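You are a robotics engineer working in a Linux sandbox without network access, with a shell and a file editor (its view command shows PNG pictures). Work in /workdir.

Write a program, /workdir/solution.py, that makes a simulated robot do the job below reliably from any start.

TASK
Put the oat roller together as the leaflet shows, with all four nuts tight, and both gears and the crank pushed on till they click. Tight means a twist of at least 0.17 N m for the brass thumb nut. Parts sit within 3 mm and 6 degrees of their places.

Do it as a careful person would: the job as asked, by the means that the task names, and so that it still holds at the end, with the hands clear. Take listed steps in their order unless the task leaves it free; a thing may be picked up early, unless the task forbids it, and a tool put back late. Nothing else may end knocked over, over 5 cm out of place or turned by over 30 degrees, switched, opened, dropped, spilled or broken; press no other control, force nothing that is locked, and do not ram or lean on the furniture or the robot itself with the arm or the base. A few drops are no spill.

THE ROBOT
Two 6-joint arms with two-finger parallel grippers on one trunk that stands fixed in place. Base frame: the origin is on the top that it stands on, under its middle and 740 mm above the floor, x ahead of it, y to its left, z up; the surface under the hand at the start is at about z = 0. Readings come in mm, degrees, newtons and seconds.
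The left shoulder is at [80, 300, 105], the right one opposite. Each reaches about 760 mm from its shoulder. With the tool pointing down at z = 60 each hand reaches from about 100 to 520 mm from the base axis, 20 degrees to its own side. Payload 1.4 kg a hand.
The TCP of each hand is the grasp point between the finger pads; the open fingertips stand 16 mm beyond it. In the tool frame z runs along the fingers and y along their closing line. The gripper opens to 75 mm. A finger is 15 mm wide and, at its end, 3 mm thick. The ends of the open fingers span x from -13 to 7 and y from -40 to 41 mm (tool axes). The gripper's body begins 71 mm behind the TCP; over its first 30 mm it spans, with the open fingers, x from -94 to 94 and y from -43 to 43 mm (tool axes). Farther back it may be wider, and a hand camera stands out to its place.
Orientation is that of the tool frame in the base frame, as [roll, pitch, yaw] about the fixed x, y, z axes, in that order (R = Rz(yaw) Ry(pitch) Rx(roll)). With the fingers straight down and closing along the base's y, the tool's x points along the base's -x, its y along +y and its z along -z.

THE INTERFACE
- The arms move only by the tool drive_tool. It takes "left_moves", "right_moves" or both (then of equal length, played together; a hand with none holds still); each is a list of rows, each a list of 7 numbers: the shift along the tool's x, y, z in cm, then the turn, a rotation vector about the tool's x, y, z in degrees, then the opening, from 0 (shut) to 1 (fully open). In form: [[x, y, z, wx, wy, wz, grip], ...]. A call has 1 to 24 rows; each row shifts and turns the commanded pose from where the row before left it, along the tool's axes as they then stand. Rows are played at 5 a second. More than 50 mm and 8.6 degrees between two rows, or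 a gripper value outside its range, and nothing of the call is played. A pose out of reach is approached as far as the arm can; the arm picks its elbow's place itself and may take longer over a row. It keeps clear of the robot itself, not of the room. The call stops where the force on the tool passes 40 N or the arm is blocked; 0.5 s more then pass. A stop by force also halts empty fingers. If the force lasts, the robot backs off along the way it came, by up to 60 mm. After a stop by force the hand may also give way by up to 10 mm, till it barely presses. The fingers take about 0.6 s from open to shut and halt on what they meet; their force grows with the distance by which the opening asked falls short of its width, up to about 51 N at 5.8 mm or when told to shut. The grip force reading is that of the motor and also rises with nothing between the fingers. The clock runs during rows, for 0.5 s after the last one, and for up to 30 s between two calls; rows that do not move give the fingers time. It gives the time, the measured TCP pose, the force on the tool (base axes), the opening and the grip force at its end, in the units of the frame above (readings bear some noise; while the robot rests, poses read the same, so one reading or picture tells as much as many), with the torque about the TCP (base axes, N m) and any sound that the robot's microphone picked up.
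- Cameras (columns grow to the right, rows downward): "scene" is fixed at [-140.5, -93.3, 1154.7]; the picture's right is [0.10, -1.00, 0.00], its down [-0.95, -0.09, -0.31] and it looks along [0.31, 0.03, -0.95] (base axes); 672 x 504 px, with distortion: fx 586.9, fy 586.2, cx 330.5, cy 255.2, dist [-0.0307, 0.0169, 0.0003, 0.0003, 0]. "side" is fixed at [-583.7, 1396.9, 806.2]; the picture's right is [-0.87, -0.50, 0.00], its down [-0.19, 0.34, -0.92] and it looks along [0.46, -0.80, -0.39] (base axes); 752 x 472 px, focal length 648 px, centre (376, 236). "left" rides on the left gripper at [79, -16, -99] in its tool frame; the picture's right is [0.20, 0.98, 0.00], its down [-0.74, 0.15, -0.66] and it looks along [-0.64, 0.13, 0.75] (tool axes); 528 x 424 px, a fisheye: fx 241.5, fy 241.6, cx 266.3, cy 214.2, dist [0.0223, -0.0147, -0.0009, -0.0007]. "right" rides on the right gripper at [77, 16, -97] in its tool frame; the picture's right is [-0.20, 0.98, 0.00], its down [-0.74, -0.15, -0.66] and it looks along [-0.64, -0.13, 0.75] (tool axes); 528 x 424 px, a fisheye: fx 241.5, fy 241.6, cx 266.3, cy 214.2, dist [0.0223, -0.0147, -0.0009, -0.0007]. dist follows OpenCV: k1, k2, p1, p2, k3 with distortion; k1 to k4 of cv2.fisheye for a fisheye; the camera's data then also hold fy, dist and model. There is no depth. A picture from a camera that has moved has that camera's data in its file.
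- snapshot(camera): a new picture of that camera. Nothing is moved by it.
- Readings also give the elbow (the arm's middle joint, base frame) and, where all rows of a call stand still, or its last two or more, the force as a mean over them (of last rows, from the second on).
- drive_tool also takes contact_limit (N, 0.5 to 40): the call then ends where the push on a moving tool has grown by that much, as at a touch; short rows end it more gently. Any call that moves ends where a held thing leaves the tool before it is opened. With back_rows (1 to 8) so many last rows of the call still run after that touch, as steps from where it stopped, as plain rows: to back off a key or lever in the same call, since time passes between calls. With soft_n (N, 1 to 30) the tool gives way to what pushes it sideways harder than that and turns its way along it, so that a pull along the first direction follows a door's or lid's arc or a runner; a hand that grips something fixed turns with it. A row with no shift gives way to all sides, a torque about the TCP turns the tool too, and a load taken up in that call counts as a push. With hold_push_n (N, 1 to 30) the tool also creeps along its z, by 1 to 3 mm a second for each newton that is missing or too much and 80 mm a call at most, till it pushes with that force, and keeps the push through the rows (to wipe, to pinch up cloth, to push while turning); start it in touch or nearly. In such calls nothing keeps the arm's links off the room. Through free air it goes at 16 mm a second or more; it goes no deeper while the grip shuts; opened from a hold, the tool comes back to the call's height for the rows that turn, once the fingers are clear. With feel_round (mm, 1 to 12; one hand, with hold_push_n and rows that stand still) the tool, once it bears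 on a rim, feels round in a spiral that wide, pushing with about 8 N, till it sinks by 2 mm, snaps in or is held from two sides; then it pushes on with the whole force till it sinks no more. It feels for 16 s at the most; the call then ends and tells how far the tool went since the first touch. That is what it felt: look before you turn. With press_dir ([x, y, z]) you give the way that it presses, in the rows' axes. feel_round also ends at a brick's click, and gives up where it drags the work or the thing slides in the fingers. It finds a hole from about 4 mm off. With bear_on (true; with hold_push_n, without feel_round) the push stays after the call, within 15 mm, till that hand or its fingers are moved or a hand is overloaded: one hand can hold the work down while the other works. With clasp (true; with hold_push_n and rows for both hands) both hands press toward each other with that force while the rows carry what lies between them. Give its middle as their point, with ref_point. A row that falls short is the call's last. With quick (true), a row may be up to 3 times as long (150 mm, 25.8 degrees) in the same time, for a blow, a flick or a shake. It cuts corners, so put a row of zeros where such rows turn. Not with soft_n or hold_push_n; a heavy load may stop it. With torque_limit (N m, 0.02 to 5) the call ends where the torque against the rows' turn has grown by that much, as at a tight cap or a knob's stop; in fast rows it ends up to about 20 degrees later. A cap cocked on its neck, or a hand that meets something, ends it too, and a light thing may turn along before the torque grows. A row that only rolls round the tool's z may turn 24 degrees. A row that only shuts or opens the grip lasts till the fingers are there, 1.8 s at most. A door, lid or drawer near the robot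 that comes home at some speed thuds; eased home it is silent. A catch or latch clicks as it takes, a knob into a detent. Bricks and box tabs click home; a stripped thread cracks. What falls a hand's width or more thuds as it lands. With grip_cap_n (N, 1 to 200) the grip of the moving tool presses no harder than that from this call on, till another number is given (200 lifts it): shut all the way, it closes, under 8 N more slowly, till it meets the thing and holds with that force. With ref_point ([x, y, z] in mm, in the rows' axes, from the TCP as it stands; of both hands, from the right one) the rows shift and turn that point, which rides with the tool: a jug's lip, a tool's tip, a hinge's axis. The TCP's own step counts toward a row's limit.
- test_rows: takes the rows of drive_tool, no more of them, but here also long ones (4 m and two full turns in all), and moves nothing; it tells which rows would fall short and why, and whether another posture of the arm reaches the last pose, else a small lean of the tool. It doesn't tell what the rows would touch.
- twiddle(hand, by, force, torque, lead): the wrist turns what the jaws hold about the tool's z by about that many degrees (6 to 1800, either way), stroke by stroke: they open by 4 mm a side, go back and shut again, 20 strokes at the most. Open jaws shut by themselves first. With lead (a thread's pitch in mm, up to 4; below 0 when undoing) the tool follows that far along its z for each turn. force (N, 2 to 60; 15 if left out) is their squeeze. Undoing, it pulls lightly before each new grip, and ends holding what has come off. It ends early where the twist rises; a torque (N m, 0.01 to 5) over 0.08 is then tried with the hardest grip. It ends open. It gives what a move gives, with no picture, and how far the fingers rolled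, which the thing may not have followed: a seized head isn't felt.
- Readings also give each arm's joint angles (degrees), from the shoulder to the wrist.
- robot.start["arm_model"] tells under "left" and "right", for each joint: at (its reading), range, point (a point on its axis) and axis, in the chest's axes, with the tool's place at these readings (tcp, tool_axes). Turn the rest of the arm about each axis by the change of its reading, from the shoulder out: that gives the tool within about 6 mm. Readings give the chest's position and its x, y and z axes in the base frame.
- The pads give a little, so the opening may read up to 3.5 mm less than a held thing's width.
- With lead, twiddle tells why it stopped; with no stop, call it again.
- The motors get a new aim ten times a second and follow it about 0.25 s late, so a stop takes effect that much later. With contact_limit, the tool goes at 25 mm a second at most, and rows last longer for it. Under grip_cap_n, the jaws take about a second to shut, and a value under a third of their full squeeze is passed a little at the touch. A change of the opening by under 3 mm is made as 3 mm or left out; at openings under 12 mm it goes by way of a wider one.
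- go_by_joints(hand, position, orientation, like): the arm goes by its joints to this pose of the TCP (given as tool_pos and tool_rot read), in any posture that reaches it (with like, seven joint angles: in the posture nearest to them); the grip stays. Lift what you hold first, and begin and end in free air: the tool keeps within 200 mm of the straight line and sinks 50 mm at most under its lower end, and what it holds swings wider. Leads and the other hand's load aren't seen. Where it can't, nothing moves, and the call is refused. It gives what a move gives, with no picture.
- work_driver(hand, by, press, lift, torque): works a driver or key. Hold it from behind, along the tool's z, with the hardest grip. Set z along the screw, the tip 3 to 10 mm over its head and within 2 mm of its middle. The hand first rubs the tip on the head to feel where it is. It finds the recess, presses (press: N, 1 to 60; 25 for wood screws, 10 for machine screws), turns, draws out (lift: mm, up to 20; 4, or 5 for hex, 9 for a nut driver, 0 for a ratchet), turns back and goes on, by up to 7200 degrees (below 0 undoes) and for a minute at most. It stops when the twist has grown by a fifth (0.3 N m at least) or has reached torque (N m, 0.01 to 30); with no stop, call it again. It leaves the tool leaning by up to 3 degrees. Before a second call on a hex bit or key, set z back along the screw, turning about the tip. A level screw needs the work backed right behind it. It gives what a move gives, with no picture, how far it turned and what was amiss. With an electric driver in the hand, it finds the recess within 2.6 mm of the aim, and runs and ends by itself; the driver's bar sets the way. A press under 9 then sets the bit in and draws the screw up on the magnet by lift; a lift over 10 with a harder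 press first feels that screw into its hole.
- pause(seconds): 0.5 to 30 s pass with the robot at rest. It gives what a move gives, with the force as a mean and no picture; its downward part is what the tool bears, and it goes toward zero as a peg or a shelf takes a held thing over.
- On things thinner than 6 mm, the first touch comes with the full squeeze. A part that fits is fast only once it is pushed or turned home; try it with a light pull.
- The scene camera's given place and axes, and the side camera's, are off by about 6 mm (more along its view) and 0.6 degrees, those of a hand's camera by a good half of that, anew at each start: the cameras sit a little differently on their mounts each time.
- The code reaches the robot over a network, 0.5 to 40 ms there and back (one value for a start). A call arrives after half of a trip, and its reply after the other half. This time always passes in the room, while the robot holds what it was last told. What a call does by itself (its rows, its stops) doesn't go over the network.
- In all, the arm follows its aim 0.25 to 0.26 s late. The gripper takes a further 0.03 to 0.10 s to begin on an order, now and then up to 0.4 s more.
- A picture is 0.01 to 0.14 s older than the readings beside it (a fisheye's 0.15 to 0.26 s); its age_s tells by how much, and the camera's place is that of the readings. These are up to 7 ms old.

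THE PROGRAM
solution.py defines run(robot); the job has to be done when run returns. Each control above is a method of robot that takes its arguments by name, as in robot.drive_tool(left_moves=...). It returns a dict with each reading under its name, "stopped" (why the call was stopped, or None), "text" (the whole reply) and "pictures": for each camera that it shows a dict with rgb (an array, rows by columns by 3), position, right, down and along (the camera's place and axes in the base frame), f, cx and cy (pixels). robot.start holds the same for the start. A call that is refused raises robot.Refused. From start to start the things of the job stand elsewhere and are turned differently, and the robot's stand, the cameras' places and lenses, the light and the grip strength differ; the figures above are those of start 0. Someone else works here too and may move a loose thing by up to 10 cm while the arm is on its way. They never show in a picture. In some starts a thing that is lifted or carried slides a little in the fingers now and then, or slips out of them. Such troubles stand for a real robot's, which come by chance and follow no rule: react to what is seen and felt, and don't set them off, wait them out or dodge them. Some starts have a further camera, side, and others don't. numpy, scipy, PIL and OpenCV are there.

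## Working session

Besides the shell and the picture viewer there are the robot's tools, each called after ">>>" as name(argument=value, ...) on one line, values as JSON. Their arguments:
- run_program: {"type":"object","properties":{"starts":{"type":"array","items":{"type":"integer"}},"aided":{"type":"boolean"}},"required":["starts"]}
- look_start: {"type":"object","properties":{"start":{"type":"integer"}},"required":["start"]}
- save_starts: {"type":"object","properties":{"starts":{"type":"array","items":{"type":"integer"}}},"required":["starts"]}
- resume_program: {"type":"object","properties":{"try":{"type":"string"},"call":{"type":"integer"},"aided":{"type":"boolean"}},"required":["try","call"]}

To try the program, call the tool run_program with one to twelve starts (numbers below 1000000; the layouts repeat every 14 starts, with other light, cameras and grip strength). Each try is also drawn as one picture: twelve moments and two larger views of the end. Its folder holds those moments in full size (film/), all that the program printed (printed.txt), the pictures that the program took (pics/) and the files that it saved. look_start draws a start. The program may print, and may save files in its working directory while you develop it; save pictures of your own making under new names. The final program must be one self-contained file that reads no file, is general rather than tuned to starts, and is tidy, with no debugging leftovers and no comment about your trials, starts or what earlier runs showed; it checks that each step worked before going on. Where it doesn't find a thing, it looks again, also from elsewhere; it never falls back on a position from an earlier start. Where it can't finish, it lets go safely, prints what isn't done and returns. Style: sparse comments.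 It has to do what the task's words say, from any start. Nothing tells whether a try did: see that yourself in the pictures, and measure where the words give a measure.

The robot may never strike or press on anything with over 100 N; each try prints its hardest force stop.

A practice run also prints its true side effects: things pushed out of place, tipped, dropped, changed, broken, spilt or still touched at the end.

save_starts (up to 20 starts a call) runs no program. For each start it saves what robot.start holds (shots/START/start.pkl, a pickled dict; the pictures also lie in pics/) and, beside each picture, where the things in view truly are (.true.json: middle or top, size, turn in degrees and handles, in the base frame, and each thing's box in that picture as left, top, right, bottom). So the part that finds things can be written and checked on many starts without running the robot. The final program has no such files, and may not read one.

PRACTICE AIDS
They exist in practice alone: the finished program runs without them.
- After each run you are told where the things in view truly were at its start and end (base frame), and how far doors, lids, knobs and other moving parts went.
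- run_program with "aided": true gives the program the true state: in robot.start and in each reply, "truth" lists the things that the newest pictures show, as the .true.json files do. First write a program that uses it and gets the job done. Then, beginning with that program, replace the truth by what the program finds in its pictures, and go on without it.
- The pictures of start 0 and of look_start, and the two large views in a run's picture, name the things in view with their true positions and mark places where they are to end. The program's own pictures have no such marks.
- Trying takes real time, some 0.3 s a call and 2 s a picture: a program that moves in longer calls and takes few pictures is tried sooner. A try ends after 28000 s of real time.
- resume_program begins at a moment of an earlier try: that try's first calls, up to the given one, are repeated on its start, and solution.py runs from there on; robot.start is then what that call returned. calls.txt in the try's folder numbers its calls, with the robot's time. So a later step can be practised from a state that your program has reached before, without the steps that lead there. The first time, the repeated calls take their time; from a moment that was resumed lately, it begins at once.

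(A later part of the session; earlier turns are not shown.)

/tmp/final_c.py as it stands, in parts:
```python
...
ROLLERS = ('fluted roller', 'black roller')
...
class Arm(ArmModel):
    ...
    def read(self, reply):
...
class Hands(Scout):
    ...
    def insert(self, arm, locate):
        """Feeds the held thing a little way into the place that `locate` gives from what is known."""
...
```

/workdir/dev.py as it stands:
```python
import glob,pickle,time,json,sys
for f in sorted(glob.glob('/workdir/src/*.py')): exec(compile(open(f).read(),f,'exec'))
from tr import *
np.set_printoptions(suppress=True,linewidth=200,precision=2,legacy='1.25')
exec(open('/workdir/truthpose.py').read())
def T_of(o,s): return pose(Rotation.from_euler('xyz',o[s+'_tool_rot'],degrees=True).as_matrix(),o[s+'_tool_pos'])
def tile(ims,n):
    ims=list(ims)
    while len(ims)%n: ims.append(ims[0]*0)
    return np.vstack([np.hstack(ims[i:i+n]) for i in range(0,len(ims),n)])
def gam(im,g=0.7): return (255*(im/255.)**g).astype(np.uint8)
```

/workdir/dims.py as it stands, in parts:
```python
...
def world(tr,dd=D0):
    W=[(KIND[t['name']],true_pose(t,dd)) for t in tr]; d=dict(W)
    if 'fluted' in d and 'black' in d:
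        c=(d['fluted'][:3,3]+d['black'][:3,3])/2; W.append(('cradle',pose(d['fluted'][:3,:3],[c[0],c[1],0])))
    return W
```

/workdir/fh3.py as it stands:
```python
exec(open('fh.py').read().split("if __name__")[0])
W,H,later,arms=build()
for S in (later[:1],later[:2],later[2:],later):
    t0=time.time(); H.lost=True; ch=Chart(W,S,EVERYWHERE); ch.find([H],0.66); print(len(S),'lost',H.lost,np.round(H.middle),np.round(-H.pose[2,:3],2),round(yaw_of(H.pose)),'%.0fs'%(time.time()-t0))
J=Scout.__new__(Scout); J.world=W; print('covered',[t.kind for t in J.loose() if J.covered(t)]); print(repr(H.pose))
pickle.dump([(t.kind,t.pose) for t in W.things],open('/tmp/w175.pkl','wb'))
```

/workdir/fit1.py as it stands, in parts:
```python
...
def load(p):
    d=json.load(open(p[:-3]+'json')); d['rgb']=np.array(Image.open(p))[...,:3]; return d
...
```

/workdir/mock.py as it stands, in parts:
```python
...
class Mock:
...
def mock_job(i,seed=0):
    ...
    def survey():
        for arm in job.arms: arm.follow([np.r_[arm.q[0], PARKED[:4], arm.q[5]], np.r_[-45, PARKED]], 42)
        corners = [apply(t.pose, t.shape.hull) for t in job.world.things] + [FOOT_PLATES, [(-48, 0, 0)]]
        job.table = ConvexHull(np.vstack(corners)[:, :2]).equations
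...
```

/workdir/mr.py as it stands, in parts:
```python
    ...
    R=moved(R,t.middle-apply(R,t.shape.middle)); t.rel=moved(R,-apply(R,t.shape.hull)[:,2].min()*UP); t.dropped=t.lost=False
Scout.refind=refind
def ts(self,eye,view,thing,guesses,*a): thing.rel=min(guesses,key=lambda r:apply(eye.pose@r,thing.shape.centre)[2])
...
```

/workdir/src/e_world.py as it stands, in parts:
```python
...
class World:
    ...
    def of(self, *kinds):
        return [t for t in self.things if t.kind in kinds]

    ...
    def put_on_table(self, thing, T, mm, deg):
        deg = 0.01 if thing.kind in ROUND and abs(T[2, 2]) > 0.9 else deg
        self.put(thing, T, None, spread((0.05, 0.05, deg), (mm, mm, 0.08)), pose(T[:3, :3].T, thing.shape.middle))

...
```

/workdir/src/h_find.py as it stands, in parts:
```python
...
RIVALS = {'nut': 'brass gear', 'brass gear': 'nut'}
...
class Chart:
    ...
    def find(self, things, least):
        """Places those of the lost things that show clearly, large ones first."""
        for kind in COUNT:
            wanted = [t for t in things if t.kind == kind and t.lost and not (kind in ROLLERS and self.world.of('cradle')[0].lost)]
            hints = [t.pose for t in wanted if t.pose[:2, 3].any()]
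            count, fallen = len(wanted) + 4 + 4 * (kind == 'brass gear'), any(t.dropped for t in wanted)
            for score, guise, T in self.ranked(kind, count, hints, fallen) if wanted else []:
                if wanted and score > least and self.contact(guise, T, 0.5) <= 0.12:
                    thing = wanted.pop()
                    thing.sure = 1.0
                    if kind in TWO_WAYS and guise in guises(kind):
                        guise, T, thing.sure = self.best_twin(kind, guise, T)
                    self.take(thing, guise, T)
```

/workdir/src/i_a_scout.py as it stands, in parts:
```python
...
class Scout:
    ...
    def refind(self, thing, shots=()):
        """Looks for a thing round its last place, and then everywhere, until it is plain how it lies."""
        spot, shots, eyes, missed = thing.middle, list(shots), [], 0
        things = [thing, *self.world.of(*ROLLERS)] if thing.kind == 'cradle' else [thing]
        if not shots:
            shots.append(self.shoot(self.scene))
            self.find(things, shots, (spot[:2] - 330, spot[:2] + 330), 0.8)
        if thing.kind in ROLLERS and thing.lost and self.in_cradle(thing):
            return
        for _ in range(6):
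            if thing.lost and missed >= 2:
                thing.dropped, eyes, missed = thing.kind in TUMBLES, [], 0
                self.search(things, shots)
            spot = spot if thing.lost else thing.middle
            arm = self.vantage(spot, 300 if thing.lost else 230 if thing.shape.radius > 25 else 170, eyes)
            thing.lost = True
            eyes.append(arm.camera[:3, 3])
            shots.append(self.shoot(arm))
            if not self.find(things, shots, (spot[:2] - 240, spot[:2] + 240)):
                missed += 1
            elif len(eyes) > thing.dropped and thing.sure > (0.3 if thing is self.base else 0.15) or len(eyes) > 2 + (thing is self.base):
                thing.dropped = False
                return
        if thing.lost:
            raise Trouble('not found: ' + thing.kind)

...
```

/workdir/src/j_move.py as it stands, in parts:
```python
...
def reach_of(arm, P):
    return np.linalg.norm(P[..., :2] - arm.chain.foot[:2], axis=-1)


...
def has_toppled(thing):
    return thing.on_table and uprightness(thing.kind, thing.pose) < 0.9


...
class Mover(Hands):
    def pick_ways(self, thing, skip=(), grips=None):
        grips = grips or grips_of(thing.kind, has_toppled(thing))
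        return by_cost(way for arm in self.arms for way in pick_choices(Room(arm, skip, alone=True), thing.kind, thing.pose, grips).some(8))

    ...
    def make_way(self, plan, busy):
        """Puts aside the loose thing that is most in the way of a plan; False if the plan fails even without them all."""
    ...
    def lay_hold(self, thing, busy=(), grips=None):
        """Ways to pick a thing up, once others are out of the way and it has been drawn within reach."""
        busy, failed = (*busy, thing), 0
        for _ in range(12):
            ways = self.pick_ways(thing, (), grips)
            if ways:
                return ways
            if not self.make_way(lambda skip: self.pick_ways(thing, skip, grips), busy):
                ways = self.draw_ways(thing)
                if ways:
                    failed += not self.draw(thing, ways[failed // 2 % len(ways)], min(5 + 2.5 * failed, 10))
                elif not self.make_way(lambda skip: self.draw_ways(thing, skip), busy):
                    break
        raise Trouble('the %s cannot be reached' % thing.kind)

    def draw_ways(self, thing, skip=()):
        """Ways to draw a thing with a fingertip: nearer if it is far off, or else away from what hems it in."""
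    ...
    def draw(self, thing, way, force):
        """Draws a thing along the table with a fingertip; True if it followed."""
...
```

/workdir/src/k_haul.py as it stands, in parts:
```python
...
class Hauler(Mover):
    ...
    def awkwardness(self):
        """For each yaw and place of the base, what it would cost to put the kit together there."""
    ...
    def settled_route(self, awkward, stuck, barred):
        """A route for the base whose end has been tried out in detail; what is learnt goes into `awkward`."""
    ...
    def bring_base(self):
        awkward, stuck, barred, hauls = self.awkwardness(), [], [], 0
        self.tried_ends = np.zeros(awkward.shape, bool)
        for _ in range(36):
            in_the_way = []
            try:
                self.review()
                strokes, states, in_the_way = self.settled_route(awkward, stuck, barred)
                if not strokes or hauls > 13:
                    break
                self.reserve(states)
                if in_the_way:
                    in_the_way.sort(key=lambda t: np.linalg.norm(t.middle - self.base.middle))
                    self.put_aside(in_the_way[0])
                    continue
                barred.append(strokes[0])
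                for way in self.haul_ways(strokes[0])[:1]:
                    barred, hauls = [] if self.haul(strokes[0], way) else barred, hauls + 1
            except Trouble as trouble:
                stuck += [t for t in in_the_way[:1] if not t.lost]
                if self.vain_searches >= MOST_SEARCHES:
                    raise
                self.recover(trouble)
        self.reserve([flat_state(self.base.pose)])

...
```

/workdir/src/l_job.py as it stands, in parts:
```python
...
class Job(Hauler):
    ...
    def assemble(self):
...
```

```bash
cd /workdir; sed -n 1,147p src/j_move.py; grep -n "def pick_ways" -A25 src/*.py
```

```text
# ---------------------------------------------------------------- rearranging things on the table

def floor_map(points, discs=()):
    """A function that tells how far places on the table are from some points, from discs (x, y, r) and from the trunk."""
    corner, free = np.array(EVERYWHERE[0]), np.ones((525, 350), np.uint8)
    cells = np.clip((points[:, :2] - corner) / 4 + 0.5, 0, (349, 524)).astype(int)
    free[cells[:, 1], cells[:, 0]] = 0
    for x, y, r in [(0, 0, 50), (-60, 0, 50), *discs]:
        cv2.circle(free, (round((x - corner[0]) / 4), round((y - corner[1]) / 4)), round(r / 4), 0, -1)
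    distance = 4 * cv2.distanceTransform(free, cv2.DIST_L2, 5)
    return lambda P: lookup(distance, (P[..., :2] - corner) / 4)


def beyond(value, low, high):
    return np.maximum(np.maximum(low - value, value - high), 0)


def reach_of(arm, P):
    return np.linalg.norm(P[..., :2] - arm.chain.foot[:2], axis=-1)


def finger_spots(thing, outward):
    """Where a fingertip may draw a thing in: hooked over its far top edge, or pressed on its top."""
    P = apply(thing.pose, thing.shape.skin[0])
    centre = P.mean(0)
    P = P[np.abs((P - centre) @ np.cross(UP, outward)) < 5]
    along, top = (P - centre) @ outward, P[:, 2].max()
    spots = [(along[P[:, 2] > top - 2.5].max() + 6, top - 1.6)]
    spots += [(s, P[np.abs(along - s) < 3, 2].max()) for s in (0, -8, -24, -40) if np.any(np.abs(along - s) < 3)]
    return [np.r_[(centre + s * outward)[:2], z] for s, z in spots]


def uprightness(kind, T):
    return 1.0 if kind not in TUMBLES else max(T[2, :3] @ guise.rest[2, :3] for guise in guises(kind))


def has_toppled(thing):
    return thing.on_table and uprightness(thing.kind, thing.pose) < 0.9


def leanings(guise):
    """A rest, and poses tipped from it by so little that a thing let go there falls into it."""
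    P, centre, found = apply(guise.rest, guise.shape.hull), apply(guise.rest, guise.shape.centre), [guise.rest]
    for (share, height), side in product(((0.3, 2.5), (0.55, 2.5), (0.55, 6)), rz(np.arange(0, 90 if len(guise.yaws) == 1 else 360, 90.0))):
        limit = np.degrees(np.arctan2(((P[P[:, 2] < 0.5] - centre) @ side[:3, 0]).max(), centre[2]))
        T = side @ ry(share * limit) @ inv(side) @ guise.rest
        T = moved(T, (height - apply(T, guise.shape.hull)[:, 2].min()) * UP)
        found += [T] * int(limit > 15 and apply(T, guise.shape.centre)[2] < centre[2] + 15 + height)
    return found


def held_way(arm, rel):
    return SimpleNamespace(arm=arm, grip=Grip(inv(rel), arm.hold.centre, arm.hold.width, 0), cost=0)


class Mover(Hands):
    def pick_ways(self, thing, skip=(), grips=None):
        grips = grips or grips_of(thing.kind, has_toppled(thing))
        return by_cost(way for arm in self.arms for way in pick_choices(Room(arm, skip, alone=True), thing.kind, thing.pose, grips).some(8))

    def place_ways(self, thing, places, slack, skip=()):
        rooms = [Room(arm, (thing, *skip), (), True, slack) for arm in self.arms]
        return by_cost(way for room, place in product(rooms, places)
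                       for way in place_choices(room, thing.kind, place, grips_for(thing)).some(max(3, 8 // len(places))))

    def carry_ways(self, things, places, slack):
        """Ways to take one of some like things straight to one of the places."""
        kind, ways = things[0].kind, []
        for arm in self.arms:
            room, tight = (Room(arm, alone=True, slack=s) for s in (0, slack))
            ends = [place_choices(tight, kind, place, grips_of(kind)) for place in places]
            for thing in things:
                first = pick_choices(room, kind, thing.pose, grips_of(kind))
                for k, second in enumerate(ends):
                    for way in cheapest(first, second):
                        way.thing, way.place = thing, k
                        ways.append(way)
        return by_cost(ways)

    def inside_table(self, P):
        """How far places lie within the part of the table that things stood on."""
        return -(P[:, :2] @ self.table[:, :2].T + self.table[:, 2]).max(1)

    def stops(self, thing, zone, lying):
        """Clear places for a thing that is to lie in some way, and what each costs."""
        space = floor_map(Room(self.arms[0], (thing,), alone=True).points, [*self.reserved, *zone])
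        spots = np.array(list(product(range(-20, 660, 24), range(-720, 721, 24), [0])), float)
        spots = spots[(self.inside_table(spots) > 0.5 * thing.shape.radius) & (space(spots) > 20)]
        spins = rz(np.arange(0, 360 / len(symmetries(thing.kind)) if abs(lying[2, 2]) > 0.9 and thing.kind not in ROLLERS else 360, 20.0))
        lying = moved(lying, -apply(lying, thing.shape.middle) * [1, 1, 0])
        stops = (moved(np.tile(np.eye(4), (len(spots), 1, 1)), spots)[:, None] @ spins @ lying).reshape(-1, 4, 4)
        room = (space(apply(stops, thing.shape.balls[:, :3])) - thing.shape.balls[:, 3]).min(1)
        stops, room = (x[room > (22 if thing.kind in ROLLERS else 10)] for x in (stops, room))
        awkward = [np.minimum(beyond(reach_of(arm, stops[:, :3, 3]), 230, 500) / 100, 1.5) for arm in self.arms]
        by_trunk = beyond(np.linalg.norm(stops[:, :2, 3] + (30, 0), axis=1), 200, np.inf) / 50
        return stops, 25 / np.minimum(room, 60) + np.min(awkward, 0) + 0.4 * np.max(awkward, 0) + by_trunk

    def best_stop(self, thing, givers, takers=(), zone=(), rest=None):
        """A place where one of the giving ways can leave a thing for one of the taking ways: (giver, pose), or None."""
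        kind, legs = thing.kind, [leg for leg in (givers, takers) if leg]
        if rest is None:
            rest = shift(z=15.5) if kind in ROLLERS else thing.pose if thing.parent is None and thing.on_table else thing.stood
        stops, cost = self.stops(thing, zone, rest)
        poses = stops[:, None] @ symmetries(kind)[::3 if kind in ROUND else 36 if kind in ROLLERS else 1]

        def bound(way):
            G = poses @ way.grip.tool
            level = slant(G.reshape(-1, 1, 4, 4)).reshape(G.shape[:2])
            return (level + np.maximum(strain(way.arm, G), strain(way.arm, G @ shift(z=-42)))).min(1)

        def exact(leg, way, T):
            if leg is givers:
                return place_choices(rooms[way.arm], kind, Place(T), [way.grip]).exact(0)[0]
            return pick_choices(Room(way.arm, (thing,), [(thing.shape, T)], True), kind, T, [way.grip]).exact(0)[0]

        rooms = {arm: Room(arm, (thing,), alone=True) for arm in self.arms}
        tables, best = [np.array([way.cost + bound(way) for way in leg]) for leg in legs] if len(stops) else [], (np.inf, None)
        for tries in range(200 if tables else 0):
            total = cost + sum(table.min(0) for table in tables)
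            s = total.argmin()
            if total[s] + 0.3 + tries / 20 >= best[0]:
                break
            near, found = np.linalg.norm(stops[:, :2, 3] - stops[s, :2, 3], axis=1) < 40, cost[s]
            chosen = [table[:, s].argmin() for table in tables]
            for leg, table, i in zip(legs, tables, chosen):
                true = leg[i].cost + exact(leg, leg[i], stops[s])
                table[i, near] += np.clip(true - table[i, s], 0, 1.5)
                found += true
            cost[s] += 1
            if found < best[0]:
                best = found, (givers[chosen[0]], stops[s])
        return best[1]

    def relay(self, thing, givers, takers=(), zone=(), rest=None):
        found = self.best_stop(thing, givers, takers, zone, rest)
        log('RELAY', thing.kind, np.round(thing.middle), len(givers), len(takers), found and np.round(found[1][:2, 3]))  #D
        if found:
            self.pick(thing, found[0])
            self.set_down(found[0].arm, found[1])
        return bool(found)

    def put_aside(self, thing, zone=(), busy=()):
        if not self.relay(thing, self.lay_hold(thing, busy), (), zone):
            raise Trouble('there is no room for the %s' % thing.kind)

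src/j_move.py:59:    def pick_ways(self, thing, skip=(), grips=None):
src/j_move.py-60-        grips = grips or grips_of(thing.kind, has_toppled(thing))
src/j_move.py-61-        return by_cost(way for arm in self.arms for way in pick_choices(Room(arm, skip, alone=True), thing.kind, thing.pose, grips).some(8))
src/j_move.py-62-
src/j_move.py-63-    def place_ways(self, thing, places, slack, skip=()):
src/j_move.py-64-        rooms = [Room(arm, (thing, *skip), (), True, slack) for arm in self.arms]
src/j_move.py-65-        return by_cost(way for room, place in product(rooms, places)
src/j_move.py-66-                       for way in place_choices(room, thing.kind, place, grips_for(thing)).some(max(3, 8 // len(places))))
src/j_move.py-67-
src/j_move.py-68-    def carry_ways(self, things, places, slack):
src/j_move.py-69-        """Ways to take one of some like things straight to one of the places."""
src/j_move.py-70-        kind, ways = things[0].kind, []
src/j_move.py-71-        for arm in self.arms:
src/j_move.py-72-            room, tight = (Room(arm, alone=True, slack=s) for s in (0, slack))
src/j_move.py-73-            ends = [place_choices(tight, kind, place, grips_of(kind)) for place in places]
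src/j_move.py-74-            for thing in things:
src/j_move.py-75-                first = pick_choices(room, kind, thing.pose, grips_of(kind))
src/j_move.py-76-                for k, second in enumerate(ends):
src/j_move.py-77-                    for way in cheapest(first, second):
src/j_move.py-78-                        way.thing, way.place = thing, k
src/j_move.py-79-                        ways.append(way)
src/j_move.py-80-        return by_cost(ways)
src/j_move.py-81-
src/j_move.py-82-    def inside_table(self, P):
src/j_move.py-83-        """How far places lie within the part of the table that things stood on."""
src/j_move.py-84-        return -(P[:, :2] @ self.table[:, :2].T + self.table[:, 2]).max(1)
```

```bash
cd /workdir; export OMP_NUM_THREADS=1 OPENBLAS_NUM_THREADS=1; python3 - <<'E'
import sys; sys.path.insert(0,'/workdir'); from ed import *
sub('h_find.py',"""            count, fallen = len(wanted) + 4 + 4 * (kind == 'brass gear'), any(t.dropped for t in wanted)
""","""            fallen = any(t.dropped for t in wanted)
            count = len(wanted) + 4 + 4 * (kind == 'brass gear') + 10 * (fallen and kind not in RIVALS)
""")
E
timeout 400 python3 fh3.py
```

```text
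1 lost False [ 397. -361.   38.] [-0.01  0.85 -0.53] 36 5s
2 lost False [ 397. -362.   38.] [ 0.    0.85 -0.53] 37 4s
2 lost False [ 397. -361.   38.] [-0.04  0.86 -0.51] 37 4s
4 lost False [ 397. -361.   37.] [ 0.01  0.86 -0.51] 37 7s
covered ['white gear']
array([[   0.8 ,   -0.31,   -0.51,  415.91],
       [   0.59,    0.4 ,    0.7 , -387.88],
       [  -0.01,   -0.86,    0.51,   18.  ],
       [   0.  ,    0.  ,    0.  ,    1.  ]])
```

```bash
cd /workdir; ls runs/039_start179/; ls runs/039_start179/pics | grep png | tail -70 | tr '\n' ' '; grep -n "" runs/039_start179/calls.txt | tail -40 | cut -c1-150; cat runs/039_start179/*.txt | grep -i -A25 "truly" | head -60
```

```text
calls.txt
film
film.png
pics
printed.txt
solution.py
246_left.png 248_left.png 250_left.png 266_left.png 267_scene.png 270_right.png 272_right.png 278_right.png 281_right.png 283_right.png 291_right.png 303_right.png 307_left.png 311_left.png 312_scene.png 315_right.png 317_right.png 321_right.png 323_right.png 328_right.png 329_scene.png 332_right.png 334_right.png 339_right.png 342_right.png 344_right.png 356_right.png 357_scene.png 359_right.png 361_right.png 367_right.png 369_right.png 374_right.png 375_scene.png 378_right.png 380_right.png 386_right.png 388_right.png 390_right.png 396_right.png 400_left.png 406_left.png 409_left.png 416_left.png 417_scene.png 421_right.png 423_right.png 427_right.png 429_right.png 431_right.png 441_right.png 442_scene.png 444_right.png 446_right.png 455_right.png 457_right.png 459_right.png 467_right.png 469_right.png 475_right.png 476_scene.png 478_scene.png 480_scene.png 482_scene.png 484_scene.png 486_scene.png 488_scene.png 490_scene.png 492_scene.png 494_scene.png 425:425 890.8 s drive_tool
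426:426 890.9 s snapshot
427:427 892.9 s drive_tool
428:428 892.9 s snapshot
429:429 894.3 s drive_tool
430:430 895.4 s drive_tool
431:431 896.5 s drive_tool
432:432 898.9 s drive_tool
433:433 900.6 s drive_tool
434:434 902.0 s drive_tool
435:435 904.1 s drive_tool
436:436 904.1 s snapshot
437:437 910.5 s drive_tool
438:438 910.5 s snapshot
439:439 912.4 s drive_tool
440:440 914.7 s drive_tool
441:441 916.7 s drive_tool
442:442 918.4 s drive_tool
443:443 918.4 s snapshot
444:444 918.7 s snapshot
445:445 924.8 s drive_tool
446:446 924.8 s snapshot
447:447 930.4 s drive_tool
448:448 930.4 s snapshot
449:449 935.7 s drive_tool
450:450 935.7 s snapshot
451:451 940.4 s drive_tool
452:452 940.4 s snapshot
453:453 945.0 s drive_tool
454:454 945.1 s snapshot
455:455 950.4 s drive_tool
456:456 950.4 s snapshot
457:457 955.4 s drive_tool
458:458 955.5 s snapshot
459:459 959.0 s drive_tool
460:460 959.0 s snapshot
461:461 964.5 s drive_tool
462:462 964.5 s snapshot
463:463 968.4 s drive_tool
464:464 972.8 s drive_tool
```

```bash
cd /workdir; export OMP_NUM_THREADS=1 OPENBLAS_NUM_THREADS=1; grep -n "def on_table" -A4 src/*.py; python3 - <<'E'
import sys; sys.path.insert(0,'/workdir'); from ed import *
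sub('j_move.py',"""        busy, failed = (*busy, thing), 0
        for _ in range(12):
            ways = self.pick_ways(thing, (), grips)
            if ways:
                return ways
            if not self.make_way(lambda skip: self.pick_ways(thing, skip, grips), busy):
                ways = self.draw_ways(thing)
                if ways:
                    failed += not self.draw(thing, ways[failed // 2 % len(ways)], min(5 + 2.5 * failed, 10))
                elif not self.make_way(lambda skip: self.draw_ways(thing, skip), busy):
                    break
""","""        busy, failed, looked = (*busy, thing), 0, False
        for _ in range(13):
            ways = self.pick_ways(thing, (), grips)
            if ways:
                return ways
            if self.make_way(lambda skip: self.pick_ways(thing, skip, grips), busy):
                continue
            if not looked and thing.on_table and min(reach_of(arm, thing.middle) for arm in self.arms) < 540:
                looked = True
                self.refind(thing)
                continue
            ways = self.draw_ways(thing)
            if ways:
                failed += not self.draw(thing, ways[failed // 2 % len(ways)], min(5 + 2.5 * failed, 10))
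            elif not self.make_way(lambda skip: self.draw_ways(thing, skip), busy):
                break
""")
sub('i_a_scout.py',"""        things = [thing, *self.world.of(*ROLLERS)] if thing.kind == 'cradle' else [thing]
""","""        things = [thing, *self.world.of(*ROLLERS)] if thing.kind == 'cradle' else [thing]
        thing.dropped |= has_toppled(thing)
""")
sub('k_haul.py',"""        awkward, stuck, barred, hauls = self.awkwardness(), [], [], 0
""","""        awkward, failed, barred, hauls = self.awkwardness(), [], [], 0
""")
sub('k_haul.py',"""self.settled_route(awkward, stuck, barred)
                if not""","""self.settled_route(awkward, [t for t in failed if failed.count(t) > 1], barred)
                if not""")
sub('k_haul.py',"""                stuck += [t for t in in_the_way[:1] if not t.lost]""","""                failed += [t for t in in_the_way[:1] if not t.lost]""")
E
sed -n 1,200p mock.py
```

```text
src/e_world.py:32:    def on_table(self):
src/e_world.py-33-        return self.outline[:, 2].min() < 6
src/e_world.py-34-
src/e_world.py-35-    @property
src/e_world.py-36-    def turn_shows(self):
# kinematic stand-in for the robot: no pictures, perfect tracking; for debugging the planner
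exec(open('dev.py').read())
import os
exec(open('plot.py').read())
LAY=pickle.load(open('layouts.pkl','rb'))
class Mock:
    class Refused(Exception): pass
    def __init__(s,st):
        s.start=st; s.T={k:T_of(st,k) for k in('left','right')}; s.g={k:75. for k in s.T}; s.job=None; s.rows=0; s.width=0
    def reply(s):
        r={'text':'heard: snap','stopped':None,'pictures':{}}
        for k,T in s.T.items():
            r.update({k+'_tool_pos':T[:3,3].copy(),k+'_tool_rot':Rotation.from_matrix(T[:3,:3]).as_euler('xyz',degrees=True),k+'_opening':s.g[k],k+'_finger_force':0,k+'_force':[0,0,0],k+'_wrist_torque':[0,0,0.4]})
        return r
    def drive_tool(s,**kw):
        for k in s.T:
            for r in kw.get(k+'_moves',[]):
                m=3 if kw.get('quick') else 1; assert np.linalg.norm(r[:3])<=5*m and np.linalg.norm(r[3:6])<=8.6*m
                s.T[k]=nudge(s.T[k],np.r_[np.radians(r[3:6]),np.array(r[:3])*10]); s.g[k]=r[6]*75; s.rows+=1
                if r[6]==0: s.g[k]=s.width
        return s.reply()
def fake_look(self,view=None,skip=None):
    Counter.pics+=1; self.view=None
    for t in self.world.things:
        t.match=0.9
        if t.kind in('bar','box') and t.seat and t.parent is not self: t.rel=t.seat.goal
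def fake_inspect(self,arm,thing):
    fake_look(arm); thing.match=0.9
    if thing.kind in CLICKING[:2] or getattr(thing,'shoved',0): thing.rel=thing.seat.goal
    elif thing.kind=='crank': thing.rel=moved(thing.rel,thing.seat.goal[:3,3]-thing.rel[:3,3])
_shove=Hands.shove
def shove(self,thing,*a):
    thing.shoved=1; return _shove(self,thing,*a)
Job.inspect=fake_inspect; Hands.shove=shove
Arm.look=fake_look; Arm.picture=lambda s:None; Arm.note=lambda *a:None
View=lambda p:None
STIFFNESS=STIFFNESS*1e4
_grasp=Hands.grasp
def grasp(self,thing,way):
    self.robot.robot.width=way.grip.width; return _grasp(self,thing,way)
Hands.grasp=grasp
_screw=Job.screw
def screw(self,*a):
    self.robot.robot.width=23; return _screw(self,*a)
Job.screw=screw
def review(self):
    Counter.pics+=1
    for t in self.world.things: t.lost=False
Scout.review=review
QUIET=('settle','closed','in hand','bite','down','slide','push','on','tighten','  more','MISFIT','stroke','lift','hauled','after','over','pressed','drawn')
def log(*a):
    if a[0] not in QUIET: print('%d %.1f'%(Counter.n,time.time()-T0),*a,flush=True)
def show_truth(*a): pass
def checkpoint(*a): pass
def mock_job(i,seed=0):
    robot=Counter(Mock(start(i))); job=Job(robot); rng=np.random.default_rng(seed); L=list(LAY[i])
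    if sum(k=='nut' for k,T in L)<4: L.append(('nut',shift(150,230)))
    for k,T in L:
        t=[t for t in job.world.of(k) if t.lost][0]; job.world.put_on_table(t,T,2,2)
    if seed:
        for a in job.arms: a.error[a.ZERO]=rng.normal(size=6)*[1,1,1,3,3,3]; a.error[a.STAND]=rng.normal(size=6)*spread((0.8,0.8,0.01),(8,8,4))
    def survey():
        for arm in job.arms: arm.follow([np.r_[arm.q[0], PARKED[:4], arm.q[5]], np.r_[-45, PARKED]], 42)
        corners = [apply(t.pose, t.shape.hull) for t in job.world.things] + [FOOT_PLATES, [(-48, 0, 0)]]
        job.table = ConvexHull(np.vstack(corners)[:, :2]).equations
    job.survey=survey
    return job
if __name__=='__main__':
    i=int(sys.argv[1]); job=mock_job(i,int(sys.argv[2]) if len(sys.argv)>2 else 0); B=job.base.pose
    _bb=job.bring_base
    def bb():
        _bb(); cv2.imwrite('/tmp/mock/%d.png'%i,draw_layout([(t.kind,t.pose) for t in job.world.things],str(i),[B]))
    job.bring_base=bb
    try: job.assemble(); print('DONE',end=' ')
    except Trouble as e: print('FAILED',e,end=' ')
    print('pics',Counter.pics,'rows',job.robot.robot.rows,'calls',Counter.n,'cpu',round(time.time()-T0))
```

```bash
cd /workdir; export OMP_NUM_THREADS=1 OPENBLAS_NUM_THREADS=1; grep -n "lay_hold\|put_aside\|self.right(" src/*.py | cut -c1-190; python3 - <<'E'
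import sys; sys.path.insert(0,'/workdir')
s=open('mock.py').read()
if 'Scout.refind' not in s:
    s=s.replace("Scout.review=review\n","Scout.review=review\nScout.refind=lambda s,t,shots=():print('REFIND',t.kind)\n"); open('mock.py','w').write(s)
E
cat > mh.py <<'E'
exec(open('mock.py').read().split("if __name__")[0])
job=mock_job(7); W=job.world; job.survey()
L=pickle.load(open('/tmp/w175.pkl','rb'))
for t,(k,T) in zip(W.things,L):
    assert t.kind==k; W.put_on_table(t,T,2,2)
H=W.of('hopper')[0]; print('toppled',has_toppled(H),H.on_table)
try: job.assemble(); print('DONE',end=' ')
except Trouble as e: print('FAILED',e,end=' ')
E
(timeout 280 python3 mh.py > /tmp/mh.log 2>&1 &) ; timeout 250 python3 mock.py 12 > /tmp/m12.log 2>&1; tail -3 /tmp/m12.log; grep -c . /tmp/m12.log; grep "REFIND\|TROUBLE" /tmp/m12.log; sleep 5; grep -v "^HIND" /tmp/mh.log | cut -c1-170 | grep -i "toppled\|hopper\|TROUBLE\|DONE\|FAILED\|REFIND\|Error"
```

```text
src/j_move.py:144:    def put_aside(self, thing, zone=(), busy=()):
src/j_move.py:145:        if not self.relay(thing, self.lay_hold(thing, busy), (), zone):
src/j_move.py:174:        plan = plan or self.best_stop(thing, self.lay_hold(thing), takers)
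src/j_move.py:202:        self.put_aside(blocker, zone[zone[:, 2] - zone[:, 3] < 2 * blocker.middle[2] + 10][:, [0, 1, 3]], busy)
src/j_move.py:205:    def lay_hold(self, thing, busy=(), grips=None):
src/k_haul.py:228:                    self.put_aside(in_the_way[0])
src/l_job.py:36:            if any(self.right(thing) for thing in things if has_toppled(thing)):
src/l_job.py:56:                    givers, relays = self.lay_hold(thing), relays + 1
src/l_job.py:62:                        self.put_aside(thing, [(*thing.middle[:2], 60)])
517 99.5 CARRY lid 0.3 tool z [ 0.58  0.28 -0.77]
525 99.9 STEP OK fit ['lid'] clock None
DONE pics 228 rows 4778 calls 525 cpu 100
175
toppled True True
352 54.9 MAKE WAY hopper -23.2659290270778 ['white gear']
352 55.7 RELAY hopper [ 397. -361.   37.] 16 0 [253. 172.]
352 55.7 PICK hopper right [ 416. -388.   18.] tool z [ 0.51 -0.7  -0.51] x [-0.31  0.4  -0.86] centre [52.5  0.  71.5] cost 0.2 0.87 6
358 55.8 CARRY hopper 0.3 tool z [ 0.86  0.09 -0.51]
416 65.1 RIGHT hopper [220. 168.  37.] [ 0.01  0.86 -0.51] 141 139 [-0. -0. -1.]
416 65.1 PICK hopper right [253. 172.  18.] tool z [ 0.7   0.07 -0.71] x [0.71 0.08 0.7 ] centre [52.5  0.  71.5] cost 0.27 1.25 6
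422 65.8 CARRY hopper 0.4 tool z [-0.17  0.2  -0.97]
REFIND hopper
427 66.2 FETCH hopper 0 [1.6, 1.9] [0.7, 0.9, 1.0]
427 66.2 PICK hopper right [148.  96.   0.] tool z [ 0.38  0.32 -0.87] x [-0.66 -0.56 -0.5 ] centre [ 0.  44.5 71.5] cost 0.3 1.6 6
432 66.3 CARRY hopper 0.4 tool z [ 0.49  0.08 -0.87]
439 66.7 STEP OK fit ['hopper'] clock None
DONE 
```

```bash
cd /workdir; sh fin.sh; cp solution.py /tmp/final_d.py; rm -rf /tmp/src_r10; cp -r src /tmp/src_r10; python3 -c "
import importlib.util as u
s=u.spec_from_file_location('s','/workdir/solution.py'); m=u.module_from_spec(s); s.loader.exec_module(m); print(m.run)"; grep -n "#" solution.py | grep -v "^[0-9]*:# ---" | cut -c1-160; grep -n "open(\|pickle\|truth" solution.py
```

```text
lines 3326 longest 163 unused: ['run']
undefined: set()
unused local camera_at {'q'}
unused local candidates {'layer'}
write-only attrs {'key'}
<function run at 0x7f9b8ac9d800>
459:# Kit frame: origin under the middle of the base, x along the rollers toward the gears, y toward the back stop.
1365:# Brightness, red over green and green over blue (logarithms, against the table), and how busy the picture is there.
2265:        """Where the width felt tells that a nut is in truth the brass gear, or the other way round: the part to swap it with."""
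```

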